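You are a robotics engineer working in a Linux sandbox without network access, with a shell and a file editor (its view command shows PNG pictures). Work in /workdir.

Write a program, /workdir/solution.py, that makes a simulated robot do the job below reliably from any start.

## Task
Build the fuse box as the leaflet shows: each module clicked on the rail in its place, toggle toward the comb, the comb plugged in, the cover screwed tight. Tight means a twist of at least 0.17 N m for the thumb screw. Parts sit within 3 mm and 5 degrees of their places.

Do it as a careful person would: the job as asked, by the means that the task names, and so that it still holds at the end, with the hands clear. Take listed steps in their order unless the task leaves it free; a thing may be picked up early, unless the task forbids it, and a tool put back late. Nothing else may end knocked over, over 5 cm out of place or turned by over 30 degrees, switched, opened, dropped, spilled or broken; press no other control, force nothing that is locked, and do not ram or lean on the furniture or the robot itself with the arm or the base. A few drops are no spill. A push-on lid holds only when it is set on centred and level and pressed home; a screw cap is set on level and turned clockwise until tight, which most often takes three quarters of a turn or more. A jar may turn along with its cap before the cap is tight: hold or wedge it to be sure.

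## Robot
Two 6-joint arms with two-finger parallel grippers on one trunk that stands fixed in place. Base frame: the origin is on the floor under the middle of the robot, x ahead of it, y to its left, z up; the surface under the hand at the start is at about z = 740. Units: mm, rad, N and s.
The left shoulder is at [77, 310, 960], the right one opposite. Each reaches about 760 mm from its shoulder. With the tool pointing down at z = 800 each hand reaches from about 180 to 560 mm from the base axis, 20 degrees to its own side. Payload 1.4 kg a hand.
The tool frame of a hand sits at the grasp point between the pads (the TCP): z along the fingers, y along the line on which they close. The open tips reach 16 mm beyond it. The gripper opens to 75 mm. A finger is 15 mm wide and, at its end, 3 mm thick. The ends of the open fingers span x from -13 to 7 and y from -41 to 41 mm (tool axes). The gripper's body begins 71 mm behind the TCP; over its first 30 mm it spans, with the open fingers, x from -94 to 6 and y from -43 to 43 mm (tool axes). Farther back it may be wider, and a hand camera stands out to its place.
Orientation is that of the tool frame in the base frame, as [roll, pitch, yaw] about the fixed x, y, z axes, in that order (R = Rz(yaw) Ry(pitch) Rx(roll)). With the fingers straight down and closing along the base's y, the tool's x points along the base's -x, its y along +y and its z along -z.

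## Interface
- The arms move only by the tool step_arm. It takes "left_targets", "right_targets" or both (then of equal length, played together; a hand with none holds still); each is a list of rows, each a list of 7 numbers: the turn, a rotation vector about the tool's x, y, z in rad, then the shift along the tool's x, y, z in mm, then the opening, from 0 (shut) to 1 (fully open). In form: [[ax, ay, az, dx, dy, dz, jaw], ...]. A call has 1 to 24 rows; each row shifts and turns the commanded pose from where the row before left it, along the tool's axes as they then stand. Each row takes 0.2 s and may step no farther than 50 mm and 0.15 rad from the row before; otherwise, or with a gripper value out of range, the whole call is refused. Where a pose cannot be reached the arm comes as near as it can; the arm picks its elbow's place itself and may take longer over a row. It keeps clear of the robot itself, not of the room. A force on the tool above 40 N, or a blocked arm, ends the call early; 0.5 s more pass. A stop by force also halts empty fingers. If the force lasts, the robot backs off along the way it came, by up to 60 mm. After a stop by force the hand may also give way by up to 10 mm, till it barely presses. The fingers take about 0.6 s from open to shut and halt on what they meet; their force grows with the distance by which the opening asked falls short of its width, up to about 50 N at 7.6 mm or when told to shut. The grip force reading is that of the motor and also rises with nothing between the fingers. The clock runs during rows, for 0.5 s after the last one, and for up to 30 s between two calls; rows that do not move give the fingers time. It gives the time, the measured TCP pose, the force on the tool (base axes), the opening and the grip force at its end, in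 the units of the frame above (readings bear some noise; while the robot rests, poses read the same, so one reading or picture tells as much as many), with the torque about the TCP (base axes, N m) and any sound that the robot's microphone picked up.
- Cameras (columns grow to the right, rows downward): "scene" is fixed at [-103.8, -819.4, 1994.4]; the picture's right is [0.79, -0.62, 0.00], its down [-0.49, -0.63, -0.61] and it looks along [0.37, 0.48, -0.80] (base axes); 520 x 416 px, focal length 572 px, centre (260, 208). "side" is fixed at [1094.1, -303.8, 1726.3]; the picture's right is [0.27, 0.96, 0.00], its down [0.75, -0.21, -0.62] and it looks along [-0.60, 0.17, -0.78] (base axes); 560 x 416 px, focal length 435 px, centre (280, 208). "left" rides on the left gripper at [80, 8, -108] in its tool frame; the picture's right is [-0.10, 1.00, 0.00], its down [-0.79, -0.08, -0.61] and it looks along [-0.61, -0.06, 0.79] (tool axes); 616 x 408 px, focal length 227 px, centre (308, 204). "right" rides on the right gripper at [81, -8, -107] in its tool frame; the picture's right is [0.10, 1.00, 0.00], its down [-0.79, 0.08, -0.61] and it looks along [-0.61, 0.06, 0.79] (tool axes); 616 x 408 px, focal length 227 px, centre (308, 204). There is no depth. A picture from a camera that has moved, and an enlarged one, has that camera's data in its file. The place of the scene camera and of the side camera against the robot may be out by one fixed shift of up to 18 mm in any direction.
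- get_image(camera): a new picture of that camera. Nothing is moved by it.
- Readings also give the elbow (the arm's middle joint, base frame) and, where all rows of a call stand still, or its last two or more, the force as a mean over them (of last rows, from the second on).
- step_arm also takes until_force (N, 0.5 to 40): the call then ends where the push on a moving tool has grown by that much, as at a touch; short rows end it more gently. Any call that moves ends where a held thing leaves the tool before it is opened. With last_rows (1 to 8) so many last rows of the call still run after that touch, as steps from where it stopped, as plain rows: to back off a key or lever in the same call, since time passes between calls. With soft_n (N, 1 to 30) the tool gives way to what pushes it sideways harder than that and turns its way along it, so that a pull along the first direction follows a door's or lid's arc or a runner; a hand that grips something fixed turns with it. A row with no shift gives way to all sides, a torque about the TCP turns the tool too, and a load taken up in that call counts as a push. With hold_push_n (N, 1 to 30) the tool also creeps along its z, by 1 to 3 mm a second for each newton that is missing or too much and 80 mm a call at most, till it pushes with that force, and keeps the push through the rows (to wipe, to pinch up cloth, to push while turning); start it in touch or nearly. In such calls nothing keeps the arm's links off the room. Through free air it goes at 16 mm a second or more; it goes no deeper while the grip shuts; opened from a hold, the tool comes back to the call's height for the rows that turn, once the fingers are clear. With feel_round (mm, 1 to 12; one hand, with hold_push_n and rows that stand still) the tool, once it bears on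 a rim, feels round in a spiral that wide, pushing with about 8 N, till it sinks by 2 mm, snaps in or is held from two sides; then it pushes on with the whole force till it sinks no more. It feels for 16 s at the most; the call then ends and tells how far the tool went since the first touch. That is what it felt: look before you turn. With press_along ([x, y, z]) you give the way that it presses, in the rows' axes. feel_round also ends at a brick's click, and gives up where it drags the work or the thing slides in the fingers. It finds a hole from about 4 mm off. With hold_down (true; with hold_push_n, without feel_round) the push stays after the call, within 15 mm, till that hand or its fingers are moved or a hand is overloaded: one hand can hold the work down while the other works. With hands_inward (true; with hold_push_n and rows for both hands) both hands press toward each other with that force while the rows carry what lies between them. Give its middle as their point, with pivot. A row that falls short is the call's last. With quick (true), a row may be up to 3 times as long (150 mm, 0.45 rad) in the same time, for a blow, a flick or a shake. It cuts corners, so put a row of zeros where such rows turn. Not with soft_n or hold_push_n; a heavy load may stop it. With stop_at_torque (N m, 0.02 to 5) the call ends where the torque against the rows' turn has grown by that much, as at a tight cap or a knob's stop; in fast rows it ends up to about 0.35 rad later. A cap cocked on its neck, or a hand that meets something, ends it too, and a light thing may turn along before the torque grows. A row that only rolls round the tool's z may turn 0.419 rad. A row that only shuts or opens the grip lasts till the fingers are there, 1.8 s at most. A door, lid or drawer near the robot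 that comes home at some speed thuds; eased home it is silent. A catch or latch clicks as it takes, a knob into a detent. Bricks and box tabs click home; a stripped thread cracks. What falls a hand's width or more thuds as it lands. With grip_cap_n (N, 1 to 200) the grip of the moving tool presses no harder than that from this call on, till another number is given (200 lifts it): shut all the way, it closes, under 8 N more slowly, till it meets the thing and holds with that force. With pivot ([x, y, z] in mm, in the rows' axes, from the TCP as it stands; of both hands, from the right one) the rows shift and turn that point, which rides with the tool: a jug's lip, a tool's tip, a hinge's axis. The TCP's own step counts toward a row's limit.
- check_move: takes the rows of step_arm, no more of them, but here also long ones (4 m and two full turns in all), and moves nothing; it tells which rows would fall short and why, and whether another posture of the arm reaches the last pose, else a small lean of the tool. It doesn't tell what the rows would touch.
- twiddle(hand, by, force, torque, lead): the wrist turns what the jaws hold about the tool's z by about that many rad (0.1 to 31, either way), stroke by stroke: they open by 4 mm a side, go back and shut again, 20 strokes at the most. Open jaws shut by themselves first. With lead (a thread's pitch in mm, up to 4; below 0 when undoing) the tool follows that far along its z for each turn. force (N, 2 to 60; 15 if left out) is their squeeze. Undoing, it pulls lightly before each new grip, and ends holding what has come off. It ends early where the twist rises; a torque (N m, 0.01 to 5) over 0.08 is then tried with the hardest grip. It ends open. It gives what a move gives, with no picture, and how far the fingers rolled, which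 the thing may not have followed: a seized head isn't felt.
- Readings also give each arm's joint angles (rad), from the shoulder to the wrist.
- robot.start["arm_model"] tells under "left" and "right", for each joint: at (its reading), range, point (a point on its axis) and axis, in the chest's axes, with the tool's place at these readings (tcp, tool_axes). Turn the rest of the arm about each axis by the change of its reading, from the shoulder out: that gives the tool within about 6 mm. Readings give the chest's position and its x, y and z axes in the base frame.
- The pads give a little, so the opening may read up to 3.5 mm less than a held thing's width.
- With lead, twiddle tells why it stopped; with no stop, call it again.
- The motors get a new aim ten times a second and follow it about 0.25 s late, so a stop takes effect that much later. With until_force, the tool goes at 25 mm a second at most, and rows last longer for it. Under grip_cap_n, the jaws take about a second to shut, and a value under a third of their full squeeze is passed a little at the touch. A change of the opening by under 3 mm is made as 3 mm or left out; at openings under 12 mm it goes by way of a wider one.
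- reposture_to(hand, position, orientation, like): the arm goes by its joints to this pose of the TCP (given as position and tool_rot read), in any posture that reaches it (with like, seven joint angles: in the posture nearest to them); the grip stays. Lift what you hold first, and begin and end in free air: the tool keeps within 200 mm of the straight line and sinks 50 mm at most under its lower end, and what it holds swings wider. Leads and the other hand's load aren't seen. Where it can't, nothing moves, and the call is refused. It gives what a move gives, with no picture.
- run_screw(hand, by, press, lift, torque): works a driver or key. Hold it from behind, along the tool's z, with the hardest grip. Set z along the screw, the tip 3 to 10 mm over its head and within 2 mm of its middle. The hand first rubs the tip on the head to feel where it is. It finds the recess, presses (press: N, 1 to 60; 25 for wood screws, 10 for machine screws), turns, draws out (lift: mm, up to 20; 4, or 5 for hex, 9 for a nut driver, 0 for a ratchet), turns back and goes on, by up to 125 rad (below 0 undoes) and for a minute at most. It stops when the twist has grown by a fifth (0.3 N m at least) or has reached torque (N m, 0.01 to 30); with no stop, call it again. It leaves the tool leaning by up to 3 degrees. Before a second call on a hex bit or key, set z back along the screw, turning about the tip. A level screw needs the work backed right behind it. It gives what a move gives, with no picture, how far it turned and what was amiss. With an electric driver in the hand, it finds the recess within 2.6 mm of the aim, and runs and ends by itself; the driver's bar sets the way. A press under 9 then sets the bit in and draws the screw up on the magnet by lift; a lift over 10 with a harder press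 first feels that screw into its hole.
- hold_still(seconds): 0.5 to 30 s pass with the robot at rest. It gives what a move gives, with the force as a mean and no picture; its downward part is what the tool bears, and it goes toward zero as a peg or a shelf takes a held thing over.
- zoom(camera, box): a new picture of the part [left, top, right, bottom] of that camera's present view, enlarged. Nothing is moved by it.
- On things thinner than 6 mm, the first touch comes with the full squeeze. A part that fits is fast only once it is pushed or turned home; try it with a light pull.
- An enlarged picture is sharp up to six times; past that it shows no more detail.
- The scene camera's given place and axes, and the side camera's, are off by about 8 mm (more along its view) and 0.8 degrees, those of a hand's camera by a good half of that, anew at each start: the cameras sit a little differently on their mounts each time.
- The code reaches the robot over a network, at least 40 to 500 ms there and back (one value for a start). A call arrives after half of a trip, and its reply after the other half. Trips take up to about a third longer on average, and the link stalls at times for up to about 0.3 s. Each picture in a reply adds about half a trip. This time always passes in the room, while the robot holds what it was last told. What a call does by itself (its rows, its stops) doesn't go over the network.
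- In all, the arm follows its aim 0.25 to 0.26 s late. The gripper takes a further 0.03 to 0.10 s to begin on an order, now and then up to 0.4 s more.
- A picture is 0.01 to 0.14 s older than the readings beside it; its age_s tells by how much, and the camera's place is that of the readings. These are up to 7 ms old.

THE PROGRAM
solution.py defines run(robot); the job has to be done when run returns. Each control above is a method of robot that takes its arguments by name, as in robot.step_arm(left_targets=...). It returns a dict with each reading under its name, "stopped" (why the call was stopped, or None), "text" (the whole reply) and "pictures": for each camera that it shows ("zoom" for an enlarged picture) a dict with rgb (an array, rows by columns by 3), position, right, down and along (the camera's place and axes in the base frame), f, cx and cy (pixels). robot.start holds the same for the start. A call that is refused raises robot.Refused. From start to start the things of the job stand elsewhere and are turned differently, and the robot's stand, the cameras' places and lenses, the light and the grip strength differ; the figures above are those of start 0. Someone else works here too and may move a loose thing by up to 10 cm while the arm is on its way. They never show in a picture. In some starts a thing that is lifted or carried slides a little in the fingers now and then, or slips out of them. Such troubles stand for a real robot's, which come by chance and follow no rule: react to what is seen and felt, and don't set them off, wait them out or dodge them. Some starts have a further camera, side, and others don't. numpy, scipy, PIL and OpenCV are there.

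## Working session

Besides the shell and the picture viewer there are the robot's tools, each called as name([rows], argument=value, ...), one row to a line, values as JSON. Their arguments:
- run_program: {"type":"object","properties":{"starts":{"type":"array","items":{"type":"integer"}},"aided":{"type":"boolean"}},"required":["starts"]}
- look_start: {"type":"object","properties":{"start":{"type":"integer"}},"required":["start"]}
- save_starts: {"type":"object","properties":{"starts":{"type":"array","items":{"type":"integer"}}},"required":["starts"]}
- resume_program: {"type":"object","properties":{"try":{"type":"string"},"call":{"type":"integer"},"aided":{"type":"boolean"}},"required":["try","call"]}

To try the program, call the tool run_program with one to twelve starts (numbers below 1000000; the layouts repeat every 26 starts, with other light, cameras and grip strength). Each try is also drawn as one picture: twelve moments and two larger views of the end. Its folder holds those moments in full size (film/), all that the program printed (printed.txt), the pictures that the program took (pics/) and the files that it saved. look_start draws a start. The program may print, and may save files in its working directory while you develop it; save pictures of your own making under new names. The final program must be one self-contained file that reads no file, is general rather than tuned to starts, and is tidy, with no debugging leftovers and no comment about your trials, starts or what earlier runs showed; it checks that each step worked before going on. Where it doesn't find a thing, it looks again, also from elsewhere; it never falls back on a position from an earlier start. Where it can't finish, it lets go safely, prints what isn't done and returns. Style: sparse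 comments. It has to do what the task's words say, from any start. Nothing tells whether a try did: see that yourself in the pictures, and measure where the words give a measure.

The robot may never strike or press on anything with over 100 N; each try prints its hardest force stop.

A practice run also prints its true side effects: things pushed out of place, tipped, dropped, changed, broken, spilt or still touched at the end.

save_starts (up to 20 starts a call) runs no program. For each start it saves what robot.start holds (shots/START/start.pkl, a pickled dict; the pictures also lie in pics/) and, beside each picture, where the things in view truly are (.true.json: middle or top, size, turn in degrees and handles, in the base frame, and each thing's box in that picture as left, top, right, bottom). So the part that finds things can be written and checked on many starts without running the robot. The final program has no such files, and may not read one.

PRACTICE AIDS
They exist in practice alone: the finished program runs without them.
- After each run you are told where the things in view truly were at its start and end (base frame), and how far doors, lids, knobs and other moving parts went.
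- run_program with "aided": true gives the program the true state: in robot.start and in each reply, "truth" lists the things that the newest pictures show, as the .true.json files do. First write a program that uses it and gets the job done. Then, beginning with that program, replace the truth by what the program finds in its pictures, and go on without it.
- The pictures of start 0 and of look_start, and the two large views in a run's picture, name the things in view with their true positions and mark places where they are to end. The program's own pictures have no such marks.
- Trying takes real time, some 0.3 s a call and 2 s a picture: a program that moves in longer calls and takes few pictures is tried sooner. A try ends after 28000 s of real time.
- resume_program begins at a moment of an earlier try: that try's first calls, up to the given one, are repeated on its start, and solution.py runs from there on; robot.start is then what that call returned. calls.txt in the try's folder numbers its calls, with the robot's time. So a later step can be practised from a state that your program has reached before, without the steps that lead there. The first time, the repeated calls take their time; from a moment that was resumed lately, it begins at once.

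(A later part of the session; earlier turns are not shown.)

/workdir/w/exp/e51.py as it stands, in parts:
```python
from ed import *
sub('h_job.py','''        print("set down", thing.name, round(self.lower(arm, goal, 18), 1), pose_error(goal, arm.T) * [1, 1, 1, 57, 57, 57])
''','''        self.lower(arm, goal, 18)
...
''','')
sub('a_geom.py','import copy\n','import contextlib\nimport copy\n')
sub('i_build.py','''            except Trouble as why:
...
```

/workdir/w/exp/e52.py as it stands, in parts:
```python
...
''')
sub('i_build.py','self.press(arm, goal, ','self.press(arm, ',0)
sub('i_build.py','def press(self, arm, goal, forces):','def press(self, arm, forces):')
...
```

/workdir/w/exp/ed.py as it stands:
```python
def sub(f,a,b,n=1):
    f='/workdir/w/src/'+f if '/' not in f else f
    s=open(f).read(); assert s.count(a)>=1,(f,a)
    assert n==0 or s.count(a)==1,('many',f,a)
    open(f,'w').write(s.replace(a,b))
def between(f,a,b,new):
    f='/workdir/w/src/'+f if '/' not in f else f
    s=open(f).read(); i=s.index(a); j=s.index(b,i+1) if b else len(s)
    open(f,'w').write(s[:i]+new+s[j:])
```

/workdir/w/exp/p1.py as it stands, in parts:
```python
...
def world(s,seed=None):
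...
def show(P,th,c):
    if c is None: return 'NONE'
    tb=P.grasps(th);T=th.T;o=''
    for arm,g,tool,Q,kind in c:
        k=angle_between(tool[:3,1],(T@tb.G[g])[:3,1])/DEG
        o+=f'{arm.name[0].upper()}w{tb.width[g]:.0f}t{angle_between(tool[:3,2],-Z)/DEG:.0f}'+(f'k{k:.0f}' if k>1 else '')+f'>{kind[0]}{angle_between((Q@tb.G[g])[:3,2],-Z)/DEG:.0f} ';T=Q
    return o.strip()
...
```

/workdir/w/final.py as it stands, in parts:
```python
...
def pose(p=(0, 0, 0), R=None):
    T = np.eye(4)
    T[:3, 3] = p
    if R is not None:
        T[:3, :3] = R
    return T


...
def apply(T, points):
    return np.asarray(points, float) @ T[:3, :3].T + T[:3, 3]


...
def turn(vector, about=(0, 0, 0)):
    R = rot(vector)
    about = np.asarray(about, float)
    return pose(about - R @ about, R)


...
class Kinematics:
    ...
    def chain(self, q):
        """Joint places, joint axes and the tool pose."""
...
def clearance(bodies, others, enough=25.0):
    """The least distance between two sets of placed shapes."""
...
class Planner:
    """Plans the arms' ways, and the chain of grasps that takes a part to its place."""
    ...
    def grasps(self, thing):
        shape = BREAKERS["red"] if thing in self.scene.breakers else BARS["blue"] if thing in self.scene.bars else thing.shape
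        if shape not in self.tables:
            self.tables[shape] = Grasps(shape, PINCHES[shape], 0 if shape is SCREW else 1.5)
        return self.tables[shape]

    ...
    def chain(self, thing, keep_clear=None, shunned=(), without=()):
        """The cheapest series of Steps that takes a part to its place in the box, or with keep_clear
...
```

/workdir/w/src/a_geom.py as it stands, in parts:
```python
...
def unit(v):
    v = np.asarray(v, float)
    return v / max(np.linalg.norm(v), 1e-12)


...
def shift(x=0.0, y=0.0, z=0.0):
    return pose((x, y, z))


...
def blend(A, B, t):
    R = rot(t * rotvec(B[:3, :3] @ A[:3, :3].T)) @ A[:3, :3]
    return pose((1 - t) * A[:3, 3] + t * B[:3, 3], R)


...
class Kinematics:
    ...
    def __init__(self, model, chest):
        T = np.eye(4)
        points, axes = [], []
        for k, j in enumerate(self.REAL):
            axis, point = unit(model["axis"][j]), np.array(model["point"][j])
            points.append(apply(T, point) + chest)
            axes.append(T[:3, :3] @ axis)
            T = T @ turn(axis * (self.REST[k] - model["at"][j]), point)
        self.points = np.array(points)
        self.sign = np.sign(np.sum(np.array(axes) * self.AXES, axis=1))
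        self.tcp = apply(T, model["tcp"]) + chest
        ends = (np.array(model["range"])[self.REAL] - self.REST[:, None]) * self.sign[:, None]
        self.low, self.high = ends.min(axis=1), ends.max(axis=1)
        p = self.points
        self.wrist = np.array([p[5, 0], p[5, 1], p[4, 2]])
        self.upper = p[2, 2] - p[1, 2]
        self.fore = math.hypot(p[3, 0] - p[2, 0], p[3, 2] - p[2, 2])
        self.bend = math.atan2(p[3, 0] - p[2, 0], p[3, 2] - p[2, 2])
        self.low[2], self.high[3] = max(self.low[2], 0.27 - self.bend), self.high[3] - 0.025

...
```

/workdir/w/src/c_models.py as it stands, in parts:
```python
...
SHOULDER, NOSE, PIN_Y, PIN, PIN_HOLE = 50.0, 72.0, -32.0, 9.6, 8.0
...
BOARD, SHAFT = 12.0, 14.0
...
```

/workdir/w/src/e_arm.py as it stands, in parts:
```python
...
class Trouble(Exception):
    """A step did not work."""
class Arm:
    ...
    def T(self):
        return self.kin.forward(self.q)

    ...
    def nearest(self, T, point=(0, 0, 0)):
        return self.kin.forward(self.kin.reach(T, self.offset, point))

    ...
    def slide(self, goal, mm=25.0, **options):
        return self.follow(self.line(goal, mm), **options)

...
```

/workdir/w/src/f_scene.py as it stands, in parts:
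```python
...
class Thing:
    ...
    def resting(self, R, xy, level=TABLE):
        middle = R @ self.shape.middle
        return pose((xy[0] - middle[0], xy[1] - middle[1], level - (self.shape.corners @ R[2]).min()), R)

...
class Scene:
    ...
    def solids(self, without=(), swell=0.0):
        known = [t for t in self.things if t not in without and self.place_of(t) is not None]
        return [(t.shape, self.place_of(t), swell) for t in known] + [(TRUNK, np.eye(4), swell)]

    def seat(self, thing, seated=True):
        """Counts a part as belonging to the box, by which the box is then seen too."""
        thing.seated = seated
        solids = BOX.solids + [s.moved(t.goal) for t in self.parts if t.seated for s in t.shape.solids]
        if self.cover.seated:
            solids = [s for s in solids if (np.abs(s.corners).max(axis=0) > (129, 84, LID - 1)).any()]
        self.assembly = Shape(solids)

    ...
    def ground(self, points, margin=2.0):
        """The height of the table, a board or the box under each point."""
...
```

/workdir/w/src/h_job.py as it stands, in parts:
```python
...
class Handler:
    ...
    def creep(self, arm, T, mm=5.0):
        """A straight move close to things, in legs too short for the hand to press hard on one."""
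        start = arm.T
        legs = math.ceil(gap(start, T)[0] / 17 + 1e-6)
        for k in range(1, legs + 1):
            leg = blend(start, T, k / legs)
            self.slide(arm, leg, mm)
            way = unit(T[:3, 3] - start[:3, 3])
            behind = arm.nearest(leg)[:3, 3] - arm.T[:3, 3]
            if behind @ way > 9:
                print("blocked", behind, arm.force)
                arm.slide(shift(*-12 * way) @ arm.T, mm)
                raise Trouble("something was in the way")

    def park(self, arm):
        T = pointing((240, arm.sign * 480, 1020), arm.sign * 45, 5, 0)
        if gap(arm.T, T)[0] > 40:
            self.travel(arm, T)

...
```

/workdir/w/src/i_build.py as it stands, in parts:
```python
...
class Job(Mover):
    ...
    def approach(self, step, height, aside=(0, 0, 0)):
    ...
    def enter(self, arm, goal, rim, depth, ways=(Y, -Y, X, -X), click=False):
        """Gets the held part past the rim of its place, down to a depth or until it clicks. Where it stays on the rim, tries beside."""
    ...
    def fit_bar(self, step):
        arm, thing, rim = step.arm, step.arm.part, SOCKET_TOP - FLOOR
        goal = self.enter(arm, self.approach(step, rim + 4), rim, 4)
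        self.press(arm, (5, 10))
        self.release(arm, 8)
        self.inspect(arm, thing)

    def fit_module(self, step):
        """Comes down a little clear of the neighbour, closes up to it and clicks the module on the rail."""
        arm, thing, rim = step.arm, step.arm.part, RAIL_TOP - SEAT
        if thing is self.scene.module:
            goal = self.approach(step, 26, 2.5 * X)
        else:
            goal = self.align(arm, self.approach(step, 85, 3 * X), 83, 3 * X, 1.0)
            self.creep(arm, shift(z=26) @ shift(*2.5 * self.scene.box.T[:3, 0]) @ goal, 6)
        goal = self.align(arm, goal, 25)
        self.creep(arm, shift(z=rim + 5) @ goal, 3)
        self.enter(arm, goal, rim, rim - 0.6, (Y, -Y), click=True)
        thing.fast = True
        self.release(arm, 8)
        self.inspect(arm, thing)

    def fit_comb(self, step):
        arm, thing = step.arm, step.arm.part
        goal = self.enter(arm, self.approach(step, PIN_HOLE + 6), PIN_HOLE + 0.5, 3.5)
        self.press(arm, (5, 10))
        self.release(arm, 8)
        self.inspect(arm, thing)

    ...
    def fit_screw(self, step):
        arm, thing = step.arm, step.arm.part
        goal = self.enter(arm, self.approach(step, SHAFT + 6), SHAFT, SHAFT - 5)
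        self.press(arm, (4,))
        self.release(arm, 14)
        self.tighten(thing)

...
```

```bash
cd /workdir/w/src; sed -n 1,135p d_fit.py; cat ../exp/pall.sh; cat ../exp/p1.py; cat ../exp/p3.py
```

```text
from b_shape import *

# ---------------------------------------------------------------- pictures and model fitting

class Guess:
    """A pose under estimation, with its prior. Without a spread it is held fixed."""

    def __init__(self, T, mm=None, deg=None, about=(0, 0, 0), start=None):
        self.T, self.prior, self.about = (T if start is None else start).copy(), T.copy(), np.array(about, float)
        self.weight = None
        if mm is not None:
            spread = np.concatenate([np.broadcast_to(mm, 3), np.broadcast_to(deg, 3) * DEG])
            self.weight = np.diag(1 / spread ** 2)

    def centre(self):
        return apply(self.T, self.about)

    def offset(self):
        return np.concatenate([self.centre() - apply(self.prior, self.about), rotvec(self.T[:3, :3] @ self.prior[:3, :3].T)])

    def nudge(self, d):
        self.T = shift(*d[:3]) @ turn(d[3:], self.centre()) @ self.T


def camera_pose(picture):
    R = np.column_stack([picture["right"], picture["down"], picture["along"]]).astype(float)
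    u, _, vt = np.linalg.svd(R)
    return pose(picture["position"], u @ vt)


def find_blobs(image, paint):
    u, v, top = chroma(image)
    if paint in ("black", "white"):
        small = cv2.resize(image, None, fx=0.25, fy=0.25, interpolation=cv2.INTER_AREA).clip(0, 255).astype(np.uint8)
        around = cv2.resize(cv2.medianBlur(small, 41), image.shape[1::-1]).astype(np.float32) + 10
        if paint == "black":
            masks = [(top < share * around.max(axis=2)) & (v < tint) for share, tint in ((0.6, 0.12), (0.8, 0.02))]
        else:
            masks = [(image[..., 2] > share * around[..., 2]) & (np.hypot(u, v) < 0.13) for share in (1.0, 1.3)]
    else:
        pu, pv = PAINTS[paint][:2]
        size = math.hypot(pu, pv)
        share, off = (u * pu + v * pv) / size ** 2, np.abs(u * pv - v * pu) / size
        masks = [(share > least) & (off < 0.04 + 0.14 * share) & (top > 45) for least in (0.55, 0.75)]
    found = []
    for mask in masks:
        mask = cv2.morphologyEx(mask.astype(np.uint8), cv2.MORPH_CLOSE, np.ones((3, 3)))
        _, _, stats, middles = cv2.connectedComponentsWithStats(cv2.morphologyEx(mask, cv2.MORPH_OPEN, np.ones((2, 2))))
        found += [(2 * middle, 4.0 * area) for middle, area in zip(middles[1:], stats[1:, 4]) if area > 10]
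    return found


class View:
    """A picture with the estimate of the pose that it was taken from."""

    def __init__(self, picture, eye, gains=1.0):
        self.f, self.c = float(picture["f"]), np.array([picture["cx"], picture["cy"]]) - 0.5
        self.rgb = np.asarray(picture["rgb"])
        self.size = np.array(self.rgb.shape[1::-1])
        self.eye, self.riders = eye, []
        self.balance(gains)

    def balance(self, gains):
        self.gains, self._levels, self._blobs = np.float32(gains), [], {}

    def blobs(self, paint):
        """Patches of a paint: the middle and the area of each, in pixels."""
        if paint not in self._blobs:
            self._blobs[paint] = find_blobs(self.level(1).astype(np.float32), paint)
        return self._blobs[paint]

    def level(self, k):
        if not self._levels:
            raw = self.rgb.astype(np.float32)
            glare = np.clip((raw.min(axis=2, keepdims=True) - 215) / 30, 0, 1)
            raw *= self.gains + glare * (1 - self.gains)
            self._levels.append(cv2.convertScaleAbs(cv2.GaussianBlur(raw, (0, 0), 0.6)))
        while len(self._levels) <= k:
            self._levels.append(cv2.pyrDown(self._levels[-1]))
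        return self._levels[k]

    def sample(self, uv, k=0):
        flat = (uv / 2 ** k).reshape(len(uv), -1, 2).astype(np.float32)
        out = cv2.remap(self.level(k), flat, None, cv2.INTER_LINEAR, borderMode=cv2.BORDER_REPLICATE)
        return out.reshape(*uv.shape[:-1], 3).astype(np.float32)

    def pixels(self, local):
        return local[..., :2] / np.maximum(local[..., 2:], 1e-3) * self.f + self.c

    def project(self, points):
        return self.pixels(apply(inv(self.eye.T), points))

    def rays(self, uv):
        uv = np.asarray(uv, float)
        return np.concatenate([(uv - self.c) / self.f, np.ones((*uv.shape[:-1], 1))], axis=-1)

    def on_level(self, uv, height):
        d = self.rays(uv) @ self.eye.T[:3, :3].T
        return self.eye.T[:3, 3] + d * (height - self.eye.T[2, 3]) / np.minimum(d[..., 2:], -1e-3)

    def scale(self, point):
        """Pixels per mm at a point."""
        return self.f / max(apply(inv(self.eye.T), point)[2], 40.0)

    def inside(self, uv, border=3):
        return np.all((uv > border) & (uv < self.size - 1 - border), axis=-1)

    def hidden(self, local, others):
        """Which points (camera frame) lie behind other shapes."""
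        out = np.zeros(len(local), bool)
        if not len(local):
            return out
        C = inv(self.eye.T)
        directions = local / np.linalg.norm(local, axis=1, keepdims=True)
        for shape, T, swell in self.riders + [(s, C @ T, w) for s, T, w in others]:
            middle = apply(T, shape.middle)
            reach, radius = np.linalg.norm(middle), shape.radius + 2 * swell
            near = ~out
            if reach > radius:
                near &= directions @ middle > math.sqrt(reach ** 2 - radius ** 2)
            if near.any():
                back = inv(T)
                out[near] = shape.bulk.cast(back[:3, 3], local[near] @ back[:3, :3].T, swell) > 1
        return out


class Outline:
    """The points of a shape's edges that a view should show, with the paints on both sides."""

    def __init__(self, view, shape, T, others=(), k=0, most=260):
        M = inv(view.eye.T) @ T
        back = inv(M)
        eye = back[:3, 3]
        a, b, n1, n2 = np.moveaxis(shape.edges, 1, 0)
        front1, front2 = np.sum((eye - a) * n1, axis=1) > 0, np.sum((eye - a) * n2, axis=1) > 0
export OMP_NUM_THREADS=1; timeout 570 python $1 0 1 2 3 4 5 6 7 8 9 10 11 12 > a.log 2>&1 & timeout 570 python $1 13 14 15 16 17 18 19 20 21 22 23 24 25 > b.log 2>&1; wait; cat a.log b.log
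from t4 import *
from g_plan import *
np.set_printoptions(precision=0)
def world(s,seed=None):
    r=Fake();r.start=load(s);S=Scene(r);T=truth(s);rng=np.random.default_rng(seed)
    def get(n): return [t for t in T if t['name']==n]
    def put(th,t,R):
        yaw=t['yaw']*DEG if seed is None or th in [S.box]+S.boards+S.breakers else rng.uniform(0,7)
        th.T=th.resting(rot(Z*yaw)@R,t['centre']);th.T[2,3]+=(S.ground(apply(th.T,th.shape.skin)).max()-740)*(th in S.parts)
    put(S.box,get('fuse box')[0],np.eye(3))
    for th in S.boards:
        if get(th.name): put(th,get(th.name)[0],np.eye(3))
    if S.boards[1].T is None: S.boards[1].T=pose([*get('fuse box cover')[0]['centre'][:2]+np.array([0,70]),740],S.box.T[:3,:3])
    for th,n in zip(S.bars,('neutral bar','earth bar')): t=get(n)[0];put(th,t,th.rests[t['tilt']>50])
    put(S.module,get('earth leakage module')[0],S.module.rests[rng.integers(2) if seed else s%2])
    L=get('rail breaker');mx=np.mean([u['centre'][0] for u in L]);L.sort(key=lambda t:(t['centre'][0]>mx,t['centre'][1]))
    for th,k in zip(S.breakers,(2,1,5,0,4,3)): put(th,L[k],np.eye(3))
    t=get('busbar comb')[0];put(S.comb,t,S.comb.rests[1 if t['tilt']<20 else 2 if t['tilt']>120 else 0])
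    put(S.cover,get('fuse box cover')[0],np.eye(3))
    for th,t in zip(S.screws,get('thumb screw')): put(th,t,th.rests[{0:0,180:1,90:2}[t['tilt']]])
    return S
def show(P,th,c):
    if c is None: return 'NONE'
    tb=P.grasps(th);T=th.T;o=''
    for arm,g,tool,Q,kind in c:
        k=angle_between(tool[:3,1],(T@tb.G[g])[:3,1])/DEG
        o+=f'{arm.name[0].upper()}w{tb.width[g]:.0f}t{angle_between(tool[:3,2],-Z)/DEG:.0f}'+(f'k{k:.0f}' if k>1 else '')+f'>{kind[0]}{angle_between((Q@tb.G[g])[:3,2],-Z)/DEG:.0f} ';T=Q
    return o.strip()
if __name__=='__main__':
  tables={}
  for s in [int(x) for x in sys.argv[1:]]:
    S=world(s);P=Planner(S);P.tables=tables;y=S.box.T[1,3];S.box.T=pose([335,np.clip(y+100,0,30),740],rot(Z*-90*DEG));t0=time.time();o=[]
    for th in S.parts:
        if clearance([(th.shape,th.T)],[(BOX,S.box.T)])<15: th.T=shift(*(sorted([Q[:3,3] for Q in P.stands(th,None)],key=lambda p:np.linalg.norm(p-th.middle))[0]-th.middle)[:2])@th.T
    for th in S.parts:
        t1=time.time();c=P.chain(th);r=show(P,th,c);th.seated=True
        if c is None or (th is S.cover and len(c)>1) or len(c)>2 and th is not S.module or time.time()-t1>3: o.append(f'{th.name[:3]+th.name[-3:]}[{r}]'+(f'{time.time()-t1:.0f}s' if time.time()-t1>3 else ''))
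    print(s,*o,round(time.time()-t0),flush=True)
  print({len(t.G) for t in tables.values()})
from p1 import *
tables={}
def why(s,get):
    S=world(s);P=Planner(S);P.tables=tables;y=S.box.T[1,3];S.box.T=pose([335,np.clip(y+100,0,30),740],rot(Z*-90*DEG))
    th=get(S)
    for t in S.parts:
        if t is th: break
        t.seated=True
    tb=P.grasps(th);obs=P.obstacles(S.arms[0],[th],alone=True)
    print('==',s,th.name,th.middle,'own clearance',[(round(clearance([(th.shape,shift(z=1)@th.T)],[(t.shape,S.place_of(t))],60)),t.name[:9]) for t in S.things if t is not th and clearance([(th.shape,th.T)],[(t.shape,S.place_of(t))],60)<60])
    for arm in S.arms:
        tools,c=P.approaches(arm,th,tb);idx=np.argwhere(np.isfinite(c));idx=idx[np.argsort(c[tuple(idx.T)])]
        ok=[];reasons=collections.Counter()
        for g,v in idx[:900]:
            f=P.fits(arm,tools[g,v],tb.width[g],obs,own=(th.shape,th.T))
            if np.isfinite(f): ok.append(f'w{tb.width[g]:.0f}t{tilt_of(tools[g,v]):.0f}c{c[g,v]+f:.0f}')
            else:
                L=P.limbs(arm,arm.kin.reach(tools[g,v],arm.offset))
                hit=[t.name for t in S.things if t is not th and (clearance(L,[(t.shape,S.place_of(t))],12)<6.2 or clearance([(fingers(tb.width[g],tb.width[g]+16),tools[g,v])],[(t.shape,S.place_of(t))],3)<1.2)]
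                reasons[tuple(sorted(set(hit)))]+=1
        print(' ',arm.name,len(idx),len(ok),ok[:8],reasons.most_common(3))
    t0=time.time();print('  chain',show(P,th,P.chain(th)),time.time()-t0)
if __name__=='__main__':
  for s in (4,15,17,23): why(s,lambda S:S.bars[0])
  for s in (12,20): why(s,lambda S:S.comb)
  why(13,lambda S:S.screws[0])
```

```bash
cd /workdir/w/exp; cat > e50.py <<'E'
from ed import *
sub('a_geom.py','0.27 - self.bend','0.38 - self.bend')
between('h_job.py','''            leg = blend(start, T, k / legs)''','''    def park(''','''            leg, way = blend(start, T, k / legs), unit(T[:3, 3] - start[:3, 3])
            for _ in range(2):
                self.slide(arm, leg, mm)
                behind = (arm.nearest(leg)[:3, 3] - arm.T[:3, 3]) @ way
                if not 9 < behind < 14:
                    break
            if behind > 9:
                print("blocked", behind, arm.force)
                arm.slide(shift(*-12 * way) @ arm.T, mm)
                raise Trouble("something was in the way")

''')
sub('i_build.py','''self.approach(step, 85, 3 * X), 83, 3 * X, 1.0)
            self.creep(arm, shift(z=26) @ shift(*2.5 * self''','''self.approach(step, 85, 5 * X), 83, 5 * X, 1.0)
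            self.creep(arm, shift(z=26) @ shift(*3 * self''')
sub('i_build.py','goal = self.enter(arm, self.approach(step, rim + 4)','self.enter(arm, self.approach(step, rim + 4)')
sub('i_build.py','goal = self.enter(arm, self.approach(step, PIN_HOLE','self.enter(arm, self.approach(step, PIN_HOLE')
sub('i_build.py','goal = self.enter(arm, self.approach(step, SHAFT','self.enter(arm, self.approach(step, SHAFT')
E
python e50.py; cat ../src/e_arm.py; grep -n "SCREW\b" ../src/c_models.py
```

```text
from d_fit import *
from c_models import *

# ---------------------------------------------------------------- arms

def pose_error(goal, T):
    return np.concatenate([goal[:3, 3] - T[:3, 3], rotvec(goal[:3, :3] @ T[:3, :3].T)])


class Trouble(Exception):
    """A step did not work."""


class Arm:
    """One arm. Its joints are soft and stick, so motor aims lead the wanted angles by the learnt friction."""

    SLACK = np.array([4.0, 1.6, 0.3, 0.6, 2.1, 1.2]) / 1000
    SCATTER = np.array([1.0, 2.5, 6.0, 3.0, 2.0, 2.0]) / 1000
    LEAD = np.array([[-6, -31, -20, -18, -14, -14], [6, 26, 17, 16, 15, 14]]) / 1000
    STIFFNESS = np.array([80.0, 80.0, 80.0, 40.0, 10.0, 10.0])
    CHOICES = [np.flatnonzero(c) for c in itertools.product((0, 1), repeat=6)][1:]

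    def __init__(self, robot, name):
        self.robot, self.name, self.sign = robot, name, 1 if name == "left" else -1
        start = robot.start
        self.kin = Kinematics(start["arm_model"][name], np.array(start["chest position"]))
        self.offset, self.slack = np.zeros(6), np.zeros(6)
        self.lead = self.LEAD.copy()
        self.part = self.grasp = self.pinch = self.motors = None
        self.held_width, self.heard = 0.0, ""
        self.read(start)
        self.aim, self.jaw = self.motors.copy(), self.width
        picture = start["pictures"][name]
        self.lens, self.frame = picture["f"], np.array(np.shape(picture["rgb"])[1::-1], float)
        self.mount = self.told_mount = inv(self.kin.forward(self.motors)) @ camera_pose(picture)
        self.gains = np.ones(3)

    def read(self, reply):
        n = self.name
        told = pose(reply[n + "_position"], Rotation.from_euler("xyz", reply[n + "_tool_rot"]).as_matrix())
        self.update(told, self.kin.angles(reply[n + "_joint angles"]))
        self.reply, self.width = reply, float(reply[n + "_grip_width"])
        self.heard += "".join(line for line in reply.get("text", "").splitlines() if line.startswith("heard"))
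        self.force = np.array(reply.get(n + "_mean force") or reply[n + "_ft_force"], float)

    def update(self, told, q):
        w = np.repeat([1 / 0.2, 1000], 3)
        J = self.kin.jacobian(q) * w[:, None]
        q = q + np.linalg.solve(J.T @ J + 1e6 * np.eye(6), J.T @ (w * pose_error(told, self.kin.forward(q))))
        if self.motors is not None:
            self.slack = np.clip(self.slack - (q - self.motors), -self.SLACK, self.SLACK)
        self.motors = q

    def resync(self, aim):
        """Gives the motors a known aim, since the sum of many rows drifts and a stop changes it."""
        T = self.kin.forward(aim)
        with contextlib.suppress(self.robot.Refused):
            self.read(self.robot.reposture_to(hand=self.name, position=T[:3, 3].tolist(), like=self.kin.readings(aim),
                                              orientation=Rotation.from_matrix(T[:3, :3]).as_euler("xyz").tolist()))
        self.aim = aim

    def look(self, points=None, border=12.0, most=4.0):
        """A picture from the hand camera, enlarged to just hold the given points."""
        box = None
        if points is not None:
            local = apply(inv(self.T @ self.mount), points)
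            local[:, 2] = np.maximum(local[:, 2], 40)
            uv, pad = local[:, :2] / local[:, 2:] * self.lens + self.frame / 2, border * self.lens / local[:, 2:]
            low, high = np.maximum((uv - pad).min(axis=0), 0), np.minimum((uv + pad).max(axis=0), self.frame)
            share = max(((high - low) / self.frame).max(), 1 / most)
            if share < 0.9:
                corner = np.clip((low + high - share * self.frame) / 2, 0, (1 - share) * self.frame)
                box = [*corner, *(corner + share * self.frame)]
        return self.view(self.picture(box))

    def scan(self):
        """The upper two thirds of the hand camera's view, pieced together from enlarged pictures."""
        w, h = self.frame / 3
        tiles = [[self.picture([x * w, y * h, (x + 1) * w, (y + 1) * h]) for x in range(3)] for y in range(2)]
        return self.view(dict(tiles[0][0], rgb=np.vstack([np.hstack([tile["rgb"] for tile in row]) for row in tiles])))

    def picture(self, box=None):
        if box is None:
            picture = self.robot.get_image(camera=self.name)["pictures"][self.name]
        else:
            picture = self.robot.zoom(camera=self.name, box=[float(v) for v in box])["pictures"]["zoom"]
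        told = camera_pose(picture)
        self.told_mount = blend(self.told_mount, inv(self.kin.forward(self.motors)) @ told, 0.3)
        self.update(told @ inv(self.told_mount), self.motors)
        return picture

    def view(self, picture):
        view = View(picture, Guess(self.T @ self.mount), self.gains)
        view.arm, view.joints = self, self.motors + self.slack
        view.riders = [(shape, inv(self.mount), 1.2) for shape in (fingers(self.width), PALM)]
        return view

    def aim_view(self, view):
        """Brings an earlier view up to the present calibration."""
        view.eye.T = self.kin.forward(view.joints + self.offset) @ self.mount

    @property
    def q(self):
        return self.motors + self.offset + self.slack

    @property
    def T(self):
        return self.kin.forward(self.q)

    def send(self, aims, still=0, **options):
        """Plays motor aims, one row or more for each. Returns why the robot stopped them, if it did."""
        rows, ends, at = [], [], self.aim
        before = self.kin.forward(at)
        for aim in list(aims) + [aims[-1] if len(aims) else at] * still:
            aim = self.kin.clamp(aim)
            mm, rad = gap(before, self.kin.forward(aim))
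            parts = max(1, math.ceil(max(mm / 45, rad / 0.135)))
            for k in range(1, parts + 1):
                ends.append(at + (aim - at) * k / parts)
                T = self.kin.forward(ends[-1])
                step = inv(before) @ T
                rows.append([float(v) for v in (*rotvec(step), *step[:3, 3], min(1.0, max(0.0, self.jaw / 75)))])
                before = T
            at = aim
        for k in range(0, len(rows), 24):
            reply = self.robot.step_arm(**{self.name + "_targets": rows[k:k + 24]}, **options)
            self.aim = ends[min(k + 24, len(rows)) - 1]
            self.read(reply)
            if reply["stopped"]:
                print("STOP", self.name, reply["stopped"])
                self.resync(self.motors)
                return reply["stopped"]
        return None

    def aim_for(self, q, way):
        """Motor aims that bring the joints to q, coming the given ways; a joint with no way rests."""
        lead = np.where(way > 0, self.lead[1], np.where(way < 0, self.lead[0], self.lead.mean(axis=0)))
        return q - self.offset + np.where(way == 0, -self.slack, way * self.SLACK) + lead + self.bearing(q)

    def strain(self, q, force):
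        """How far the motor aims must lead for the tool to give a force."""
        return self.kin.jacobian(q)[:3].T @ force / self.STIFFNESS / 800

    def bearing(self, q):
        return self.strain(q, self.part.weight * Z) if self.part else 0.0

    def learn(self, way, before, rate):
        lag, moved = self.aim - self.motors - self.bearing(self.q), (self.motors - before) * way > 0.0015
        for j in np.flatnonzero(way):
            k = int(way[j] > 0)
            change = lag[j] - self.lead[k, j]
            if moved[j] or change * way[j] > 0:
                change = rate * np.clip(change, -0.015, 0.015) if moved[j] else np.clip(change, -0.005, 0.005)
                self.lead[:, j] += change * np.where(np.arange(2) == k, 1.0, 0.3)
        self.lead = np.clip(self.lead, self.LEAD - 0.014, self.LEAD + 0.014)

    def follow(self, path, free=True, **options):
        """Runs through joint angles, one row each."""
        here, way, aims, before = self.q, np.zeros(6), [], self.motors
        for k, q in enumerate(path):
            ahead = path[min(k + 2, len(path) - 1)] - here
            turned = np.where(np.abs(ahead) > 0.002, np.sign(ahead), way)
            if not aims:
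                aims.append(self.aim_for(here, turned))
            way, here = turned, q
            aims.append(self.aim_for(q, way))
        stop = self.send(aims, still=1, **options)
        if free and not stop:
            self.learn(way, before, 0.4)
        return stop

    def trim(self, goal, weights, point):
        """One small step toward a pose, by the joints that do it most surely."""
        T = self.T
        error = pose_error(goal @ shift(*point), T @ shift(*point)) * weights
        J = self.kin.jacobian(self.q)
        J[:3] += np.cross(J[3:].T, T[:3, :3] @ point).T
        J *= weights[:, None]
        doubt = np.sum(J * J, axis=0) * self.SCATTER ** 2
        best, step = error @ error, np.zeros(6)
        for joints in self.CHOICES:
            A = J[:, joints]
            d = np.linalg.solve(A.T @ A + 400 * np.eye(len(joints)), A.T @ error)
            cost = np.sum((error - A @ d) ** 2) + doubt[joints].sum()
            if cost < best:
                best, step = cost, np.zeros(6)
                step[joints] = d
        if not step.any():
            return False
        way, before = np.sign(step), self.motors
        self.send([self.aim_for(self.q, way), self.aim_for(self.q + step, way)], still=1)
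        self.learn(way, before, 0.7)
        return True

    def nearest(self, T, point=(0, 0, 0)):
        return self.kin.forward(self.kin.reach(T, self.offset, point))

    def settle(self, goal, across=0.7, height=1.2, deg=0.8, point=(0, 0, 0), tries=5):
        """Trims the pose until a point on the tool is within the tolerances."""
        weights, point = 1 / np.array([across, across, height] + [deg * DEG] * 3), np.array(point, float)
        goal = self.nearest(goal, point)
        for _ in range(tries):
            if np.abs(pose_error(goal @ shift(*point), self.T @ shift(*point)) * weights).max() < 1:
                return True
            if gap(goal, self.T)[0] > 16 or not self.trim(goal, weights, point):
                break
        return False

    def arc(self, mm):
        """The motion that raises the tool by the shoulder alone."""
        points, axes, _ = self.kin.chain(self.q)
        return turn(axes[1] * mm / self.kin.jacobian(self.q)[2, 1], points[1])

    def dip(self, mm):
        """Lowers the tool on that arc, which the friction of the other joints cannot spoil."""
        step = -mm / self.kin.jacobian(self.q)[2, 1] * np.eye(6)[1]
        return self.send([self.aim_for(self.q + share * step, np.sign(step)) for share in (0, 0.5, 1)], still=1)

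    def line(self, goal, mm=25.0, start=None):
        start = self.T if start is None else start
        far, angle = gap(start, goal)
        n = max(1, math.ceil(max(far / mm, angle / (mm * 0.004))))
        return [self.kin.reach(blend(start, goal, k / n), self.offset) for k in range(1, n + 1)]

    def slide(self, goal, mm=25.0, **options):
        return self.follow(self.line(goal, mm), **options)

    def push(self, force, base):
        """Leans on something with a force (base axes), on top of the given motor aims."""
        return self.send([base + self.strain(self.q, force)], still=2)

    def relax(self):
        self.send([self.aim_for(self.q, np.zeros(6))], still=1)

    def grip(self, width, **options):
        self.jaw = width
        return self.send([self.aim], **options)

    def find_mount(self):
        """Finds where the camera sits from the outline of the fingers at two openings."""
        mount = self.mount
        hand, shots = Guess(np.eye(4), 5, 0.45, mount[:3, 3]), []
        for width in (75, 25):
            self.grip(width)
            view = View(self.picture(np.array([1, 1, 2, 2]) / 3 * np.tile(self.frame, 2)), Guess(mount))
            shots.append((view, fingers(self.width), hand, [(PALM, shift(3, 0, 16), 0)]))
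        fit(shots, 14)
        fit(shots, 3)
        self.mount = inv(hand.T) @ mount
65:SCREW = Shape([Solid(np.vstack([ring(r) + z * Z for z, r in ((18, 11.9), (19.1, 12.8), (28.9, 12.8), (30, 11.9))]), "black"),
```

```bash
cd /workdir/runs; grep -n "TROUBLE\|chain\|STATE" 044_start23/log.txt | head -40; echo; grep -n "chain thumb\|TROUBLE" 044_start25/log.txt | head -50; ls 044_start23/*.pkl 044_start25/*.pkl
```

```text
36:[86] == STATE survey t 98.0 cpu 29.34 wall 254.02
38:[86] chain comb ['right 11.8 stand']
45:[102] chain comb ['right 11.8 stand']
54:[134] chain blue bar None
57:[137] chain blue bar ['left 28.0 air', 'right 11.9 fit']
64:[152] TROUBLE Trying again: the blue bar slipped in the fingers.
65:[152] == STATE trouble t 245.2 cpu 38.86 wall 401.11
69:[174] chain blue bar None
72:[176] chain blue bar None
73:[176] chain blue bar None
74:[176] TROUBLE Trying again: found no way to handle the blue bar.
75:[176] == STATE trouble t 275.5 cpu 45.29 wall 434.31
77:[183] chain blue bar None
80:[186] chain blue bar None
81:[186] chain blue bar None
82:[186] TROUBLE Trying again: found no way to handle the blue bar.
83:[186] == STATE trouble t 299.4 cpu 50.17 wall 456.75
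85:[193] chain blue bar None
88:[196] chain blue bar None
89:[196] chain blue bar None
90:[196] TROUBLE Trying again: found no way to handle the blue bar.
91:[196] == STATE trouble t 323.0 cpu 55.21 wall 477.93
93:[203] chain blue bar None
96:[206] chain blue bar None
97:[206] chain blue bar None
98:[206] TROUBLE Trying again: found no way to handle the blue bar.
99:[206] == STATE trouble t 346.7 cpu 60.31 wall 500.29
101:[213] chain blue bar None
104:[216] chain blue bar None
105:[216] chain blue bar None
106:[216] TROUBLE Trying again: found no way to handle the blue bar.
107:[216] == STATE trouble t 370.5 cpu 65.12 wall 522.78
109:[223] chain blue bar None
112:[226] chain blue bar None
113:[226] chain blue bar None
114:[226] TROUBLE Trying again: found no way to handle the blue bar.
115:[226] == STATE trouble t 394.2 cpu 70.11 wall 544.4
117:[233] chain blue bar None
120:[236] chain blue bar None
121:[236] chain blue bar None

49:[119] chain thumb screw ['right 24.4 stand']
56:[148] chain thumb screw ['left 24.4 stand']
62:[164] chain thumb screw ['left 24.4 stand']
147:[371] TROUBLE Trying again: the earth leakage module slipped in the fingers.
159:[404] TROUBLE Trying again: the earth leakage module slipped in the fingers.
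262:[596] TROUBLE Trying again: the blue breaker slipped in the fingers.
306:[741] TROUBLE Trying again: the blue breaker slipped in the fingers.
544:[1245] TROUBLE Trying again: the comb slipped in the fingers.
619:[1412] chain thumb screw ['left 24.4 stand', 'left 24.4 fit']
625:[1434] chain thumb screw ['left 24.4 stand', 'left 24.4 fit']
633:[1474] chain thumb screw ['left 4.4 air', 'right 24.4 fit']
640:[1503] chain thumb screw ['left 4.4 air', 'right 24.4 fit']
646:[1516] chain thumb screw ['left 4.4 air', 'right 24.4 fit']
652:[1541] chain thumb screw ['right 24.4 fit']
685:[1690] chain thumb screw ['right 24.4 stand', 'right 24.4 fit']
692:[1708] chain thumb screw ['right 24.4 stand', 'right 24.4 fit']
698:[1737] chain thumb screw ['right 4.4 stand', 'right 24.4 air', 'left 24.4 fit']
701:[1742] chain thumb screw ['right 24.4 anyhow']
707:[1756] chain thumb screw None
713:[1790] chain thumb screw ['right 4.4 stand', 'right 24.4 air', 'left 24.4 fit']
719:[1803] chain thumb screw None
725:[1837] chain thumb screw ['right 4.4 stand', 'right 24.4 air', 'left 24.4 fit']
731:[1851] chain thumb screw None
737:[1884] chain thumb screw ['right 4.4 stand', 'right 24.4 air', 'left 24.4 fit']
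743:[1898] chain thumb screw None
749:[1931] chain thumb screw ['right 4.4 stand', 'right 24.4 air', 'left 24.4 fit']
755:[1946] chain thumb screw None
761:[1979] chain thumb screw ['right 4.4 stand', 'right 24.4 air', 'left 24.4 fit']
767:[1993] TROUBLE Trying again: could not get a good grip on the thumb screw.
770:[2001] chain thumb screw None
776:[2037] chain thumb screw ['right 24.4 air', 'left 24.4 fit']
782:[2052] chain thumb screw None
788:[2084] chain thumb screw ['right 4.4 stand', 'right 24.4 air', 'left 24.4 fit']
794:[2100] chain thumb screw None
800:[2132] chain thumb screw ['right 4.4 stand', 'right 24.4 air', 'left 24.4 fit']
806:[2144] chain thumb screw None
812:[2178] chain thumb screw ['right 24.4 air', 'left 24.4 fit']
818:[2192] chain thumb screw None
824:[2226] chain thumb screw ['right 24.4 air', 'left 24.4 fit']
830:[2242] chain thumb screw None
836:[2274] chain thumb screw ['right 4.4 stand', 'right 24.4 air', 'left 24.4 fit']
842:[2289] chain thumb screw None
848:[2323] chain thumb screw ['right 24.4 air', 'left 24.4 fit']
854:[2339] TROUBLE Trying again: could not get a good grip on the thumb screw.
857:[2347] chain thumb screw None
863:[2384] chain thumb screw ['right 24.4 fit']
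869:[2399] chain thumb screw ['right 24.4 stand', 'right 24.4 fit']
877:[2439] chain thumb screw ['right 24.4 fit']
883:[2457] chain thumb screw None
889:[2492] chain thumb screw ['right 24.4 fit']
044_start23/moves.pkl
044_start23/state152.pkl
044_start23/state176.pkl
044_start23/state186.pkl
044_start23/state196.pkl
044_start23/state206.pkl
044_start23/state216.pkl
044_start23/state226.pkl
044_start23/state242.pkl
044_start23/state86.pkl
044_start25/moves.pkl
044_start25/state1080.pkl
044_start25/state1172.pkl
044_start25/state1230.pkl
044_start25/state1245.pkl
044_start25/state1332.pkl
044_start25/state1412.pkl
044_start25/state1690.pkl
044_start25/state1993.pkl
044_start25/state2339.pkl
044_start25/state259.pkl
044_start25/state2708.pkl
044_start25/state325.pkl
044_start25/state371.pkl
044_start25/state404.pkl
044_start25/state513.pkl
044_start25/state582.pkl
044_start25/state596.pkl
044_start25/state741.pkl
044_start25/state85.pkl
044_start25/state876.pkl
044_start25/state984.pkl
```

```bash
cd /workdir/runs; sed -n 683,745p 044_start25/log.txt | cut -c1-150; sed -n 44,72p 044_start23/log.txt | cut -c1-170
```

```text
[1690] inspect thumb screw 0.6 [-0.2 -0.1  0.4  1.5  1.1  0. ]
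[1690] == STATE thumb screw t 3215.3 cpu 214.34 wall 3717.02
[1690] chain thumb screw ['right 24.4 stand', 'right 24.4 fit']
[1696] around cover board 0.44 474 0.1 [ 0.9  3.8 -1.8]
[1696] track thumb screw 0.57 [-3.2 -0.5 -3. ] z 748.9
[1698] track thumb screw 0.56 [ 0.6 -0.3 -1.8] z 748.8
[1704] at grasp [-0.4  0.6 -0.7 -0.1  0.2 -0.1]
[1705] closed thumb screw 25.2 of 24.4
[1708] held thumb screw 0.14 0.32 [ 2.4 -0.3 -0.2  0.1  1.7  0.1]
[1708] chain thumb screw ['right 24.4 stand', 'right 24.4 fit']
[1712] held thumb screw 0.36 0.4 [0. 0. 0. 0. 0. 0.]
[1717] set down thumb screw [-0.7  1.3  3.   0.7  0.1 -0.1]
[1723] track thumb screw 0.13 [-13.4  -1.3   2.6] z 740.1
[1730] detect thumb screw 0.0 False
[1737] detect thumb screw 0.39 (array([ 329.5, -395.7,  751.8]), array([0., 1., 0.]))
[1737] chain thumb screw ['right 4.4 stand', 'right 24.4 air', 'left 24.4 fit']
[1740] track thumb screw 0.49 [-2.1 -1.9 -0.5] z 739.5
[1742] track thumb screw 0.57 [-0.8  2.  -1. ] z 739.5
[1742] chain thumb screw ['right 24.4 anyhow']
[1745] track thumb screw 0.46 [ 1.7 -1.4 -1. ] z 737.8
[1747] track thumb screw 0.53 [ 0.1  0.5 -0.2] z 737.6
[1752] at grasp [-1.   0.3 -0.  -0.   0.3  0.1]
[1753] closed thumb screw 22.8 of 24.4
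[1756] held thumb screw 0.44 0.49 [-4.8  0.9 10.  -0.3  6.6 -1.2]
[1756] chain thumb screw None
[1756] put down thumb screw [ 316.7 -396.6  771.5] 6.92
[1775] detect thumb screw 0.0 False
[1782] detect thumb screw 0.37 (array([ 327.2, -395.3,  751.4]), array([0., 1., 0.]))
[1790] detect thumb screw 0.37 (array([ 327.2, -395.3,  751.4]), array([0., 1., 0.]))
[1790] detect thumb screw 0.47 (array([ 327.2, -395.3,  751.4]), array([0., 1., 0.]))
[1790] chain thumb screw ['right 4.4 stand', 'right 24.4 air', 'left 24.4 fit']
[1793] track thumb screw 0.5 [-2.1 -1.8 -0.5] z 739.5
[1795] track thumb screw 0.57 [-0.6  1.8 -0.5] z 739.9
[1799] at grasp [-0.9 -0.4  0.2  0.3  0.5 -0.1]
[1800] closed thumb screw 3.1 of 4.4
[1803] held thumb screw 0.17 0.71 [ 2.1  0.1  1.6 -0.2  0.2 -0.1]
[1803] chain thumb screw None
[1803] put down thumb screw [ 335.2 -395.2  761.2] 26.38
[1822] detect thumb screw 0.25 (array([ 317.9, -389.4,  751.1]), array([0., 1., 0.]))
[1829] detect thumb screw 0.35 (array([ 319.3, -388.9,  750.3]), array([ 0.,  1., -0.]))
[1837] detect thumb screw 0.37 (array([ 319.3, -388.9,  750.3]), array([ 0.,  1., -0.]))
[1837] detect thumb screw 0.47 (array([ 319.3, -388.9,  750.3]), array([ 0.,  1., -0.]))
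[1837] chain thumb screw ['right 4.4 stand', 'right 24.4 air', 'left 24.4 fit']
[1840] track thumb screw 0.55 [-2.2 -0.9 -1.1] z 739.9
[1842] track thumb screw 0.54 [-0.   0.9 -0. ] z 739.3
[1847] at grasp [ 0.4  0.  -1.   0.1 -0.1 -0.1]
[1848] closed thumb screw 10.1 of 4.4
[1851] held thumb screw 0.38 0.68 [ 0.2  1.1  1.1  1.2  1.5 -3.5]
[1851] chain thumb screw None
[1851] put down thumb screw [ 328.  -391.4  763.2] 24.09
[1869] detect thumb screw 0.25 (array([ 318.1, -388.6,  751.5]), array([ 0.,  1., -0.]))
[1876] detect thumb screw 0.35 (array([ 320.7, -387.2,  750.6]), array([ 0.,  1., -0.]))
[1884] detect thumb screw 0.36 (array([ 320.7, -387.2,  750.6]), array([ 0.,  1., -0.]))
[1884] detect thumb screw 0.46 (array([ 320.7, -387.2,  750.6]), array([ 0.,  1., -0.]))
[1884] chain thumb screw ['right 4.4 stand', 'right 24.4 air', 'left 24.4 fit']
[1887] track thumb screw 0.51 [-2.6 -1.1 -1.3] z 739.4
[1889] track thumb screw 0.59 [-0.1  0.8  0.1] z 739.5
[1894] at grasp [-0.2  0.6 -0.7 -0.  -0.   0.1]
[1895] closed thumb screw 10.5 of 4.4
[1898] held thumb screw 0.56 0.68 [-0.4  0.5  1.4  0.4  1.8 -1.8]
[1898] chain thumb screw None
[1898] put down thumb screw [ 328.3 -390.3  763.7] 23.7
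[1916] detect thumb screw 0.26 (array([ 317.1, -388.2,  748.3]), array([0. , 1. , 0.1]))
[102] held comb 0.44 0.58 [ 0.6 -0.2  0.4  0.4  0.1  0.1]
[102] chain comb ['right 11.8 stand']
[106] held comb 0.48 0.52 [0. 0. 0. 0. 0. 0.]
[111] set down comb [ 1.6 -0.4 -1.4 -0.  -0.3 -0.2]
[117] track comb 0.51 [1.  0.1 1.7] z 743.1
[117] box at [598.1  34.2] -97.25 station [335.  20.]
[121] box left 0.65 off [-1.  -0.1  0.7 -7.4  2.6 -2. ]
[125] box wall 3.4
[134] box left 0.66 off [ -0.8   0.8   1.4  -5.2   4.  -11.7]
[134] box at [342.8  27.1] -89.98 station [335.  20.]
[134] chain blue bar None
[137] around breaker board 0.47 160 0.15 [ 1.6 -3.1  0.4]
[137] track blue bar 0.53 [ 0.5 -1.2  0.2] z 739.9
[137] chain blue bar ['left 28.0 air', 'right 11.9 fit']
[140] around breaker board 0.45 194 0.31 [-1.9  0.7 -0.8]
[140] track blue bar 0.57 [ 0.5  2.  -2.5] z 737.4
[142] track blue bar 0.6 [ 0.8 -1.4  2.5] z 739.9
[148] at grasp [-0.4  1.  -0.1 -0.2  0.   0.1]
[149] closed blue bar 27.2 of 28.0
[151] STOP left stopped in row 6 (left hand): the held thing left the tool; the commanded pose is now the measured one
[152] TROUBLE Trying again: the blue bar slipped in the fingers.
[152] == STATE trouble t 245.2 cpu 38.86 wall 401.11
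[159] box left 0.56 off [ 0.4  1.6  0.7 -4.7  4.5  0.9]
[167] detect blue bar 0.34 (array([660.2, 559.7, 744.8]), array([-0.,  1.,  0.]))
[174] detect blue bar 0.43 (array([659.1, 560.7, 745.2]), array([-0.,  1.,  0.]))
[174] chain blue bar None
[176] around breaker board 0.48 168 0.36 [1.9 0.3 0.1]
[176] track blue bar 0.48 [-0.2  0.8 -0.4] z 739.7
[176] chain blue bar None
```

```bash
cd /workdir/w/exp; sed -n 60,72p ../src/c_models.py; cat > p4.py <<'E'
from p1 import *
import collections
tables={};rng=np.random.default_rng(int(sys.argv[1]))
S=world(25);P=Planner(S);P.tables=tables;S.box.T=pose([335,20,740],rot(Z*-90*DEG))
for t in S.parts[:-2]: S.seat(t)
N=int(sys.argv[2])
for it in range(N):
    k=it%2;th=S.screws[k];S.screws[1-k].T=None;S.screws[0].seated=k==1;th.seated=False
    rest=(it//2)%3
    while 1:
        p=np.array([rng.uniform(250,650),rng.uniform(-560,560)])
        th.T=th.resting(rot(Z*rng.uniform(0,7))@th.rests[rest],p);th.T[2,3]+=S.ground(apply(th.T,th.shape.skin)).max()-740
        if clearance([(th.shape,shift(z=3)@th.T)],S.solids([th]+S.boards),30)>25: break
    t0=time.time();c=P.chain(th);o=f'{k} {["tip","knob","lie"][rest]} {p} {show(P,th,c)} {time.time()-t0:.1f}s'
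    if c and c[0].kind!='anyhow':
        s=c[0];a=s.arm;a.part=th;a.pinch=s.pinch;a.held_width=P.grasps(th).width[s.pinch]
        G=P.grasps(th).G[s.pinch];res=[]
        for j in range(2):
            a.grasp=shift(*rng.normal(0,1.5,3)*[1,0,1])@turn(Y*rng.normal(0,4)*DEG)@inv(G)
            c2=P.chain(th);res.append('NONE' if c2 is None else ''.join(x.kind[0] for x in c2))
        a.part=None;o+=' | '+' '.join(res)
    print(o,flush=True)
print(len(P.grasps(th).G))
E
export OMP_NUM_THREADS=1; timeout 500 python p4.py 1 24
```

```text
BOX, COMB, COVER = box_shape(), comb_shape(), cover_shape()
WINDOW = block(73, span(RAIL_Y, 47), (COVER_TOP - 3, COVER_TOP), "any").corners
MODULE = module_shape(35.4, "white")
BREAKERS = {colour: module_shape(17.5, colour) for colour in RATINGS}
BARS = {colour: bar_shape(colour) for colour in ("blue", "green")}
SCREW = Shape([Solid(np.vstack([ring(r) + z * Z for z, r in ((18, 11.9), (19.1, 12.8), (28.9, 12.8), (30, 11.9))]), "black"),
               drum((0, 0, SHAFT), (0, 0, 18), 5.8, "black"), drum((0, 0, 0), (0, 0, SHAFT), 2.0, "steel")])

BREAKER_BOARD = Shape([block(105, 145, (0, BOARD), "wood")] + [block(span(x, 4), span(22, 70), (12, 18), "wood") for x in (-76.5, -34)])
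COVER_BOARD = Shape([block(140, 145, (0, BOARD), "wood"), block((-97, -85), (3, 133), (12, 28), "wood")]
                    + [drum((-100, y, 12), (-100, y, 28), 8, "wood") for y in (-60, -120)]
                    + [block((-107, -103), span(y, 12), (12, 24), "wood") for y in (37, 91)])

0 tip [455. 505.] Lw24t0>f0 4.2s | f f
1 tip [ 465. -191.] Rw24t0>f0 4.5s | f f
0 knob [444. 538.] Lw24t0>a90 Rw24t76>f15 3.6s | saf af
1 knob [495. 467.] Lw4t0>a90 Rw24t90>f0 4.4s | af af
0 lie [309. 358.] Lw24t0>s0 Lw24t45>s45 Lw24t0>f0 3.7s | ssf ssf
1 lie [ 439. -253.] Rw24t45>s45 Rw24t0>f0 4.6s | sf NONE
0 tip [519. 469.] Lw24t0>f0 3.7s | f f
1 tip [ 527. -360.] Rw24t0>f0 4.6s | f f
0 knob [422. 411.] Lw24t15>a85 Rw24t76>f15 3.7s | af saf
1 knob [353. 295.] Lw24t15>a76 Rw24t90>f0 4.6s | af af
0 lie [ 294. -332.] Rw24t0>s0 Rw24t45>s45 Rw24t15>f15 3.6s | ssf ssf
1 lie [617. 212.] Lw24t15>s15 Lw24t45>s45 Lw24t0>f0 4.4s | ssf ssf
0 tip [ 460. -393.] Rw24t15>f15 3.7s | sf f
1 tip [640. 140.] Lw24t30>f30 4.8s | f f
0 knob [ 507. -133.] Rw24t0>a90 Lw24t75>f15 3.9s | saf af
1 knob [ 612. -541.] Rw4t23k11>a81 Lw24t90>f0 4.8s | af af
0 lie [ 301. -311.] Rw24t0>s0 Rw24t45>s45 Rw24t15>f15 3.8s | ssf ssf
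1 lie [ 351. -476.] Rw24t0>s0 Rw24t45>s45 Rw24t0>f0 4.6s | ssf ssf
0 tip [313. 506.] Lw24t0>f0 3.7s | f f
1 tip [632. 332.] Lw24t27>f15 4.6s | f f
0 knob [ 356. -237.] Rw24t0>a90 Lw24t75>f15 3.7s | saf saf
1 knob [ 258. -468.] Rw24t15>a76 Lw24t90>f0 4.6s | af af
0 lie [635. 284.] Lw4t45>a76 Rw24t85>f15 3.7s | af saf
1 lie [503. 130.] Lw24t0>s0 Lw24t45>s45 Lw24t0>f0 4.8s | ssf ssf
360
```

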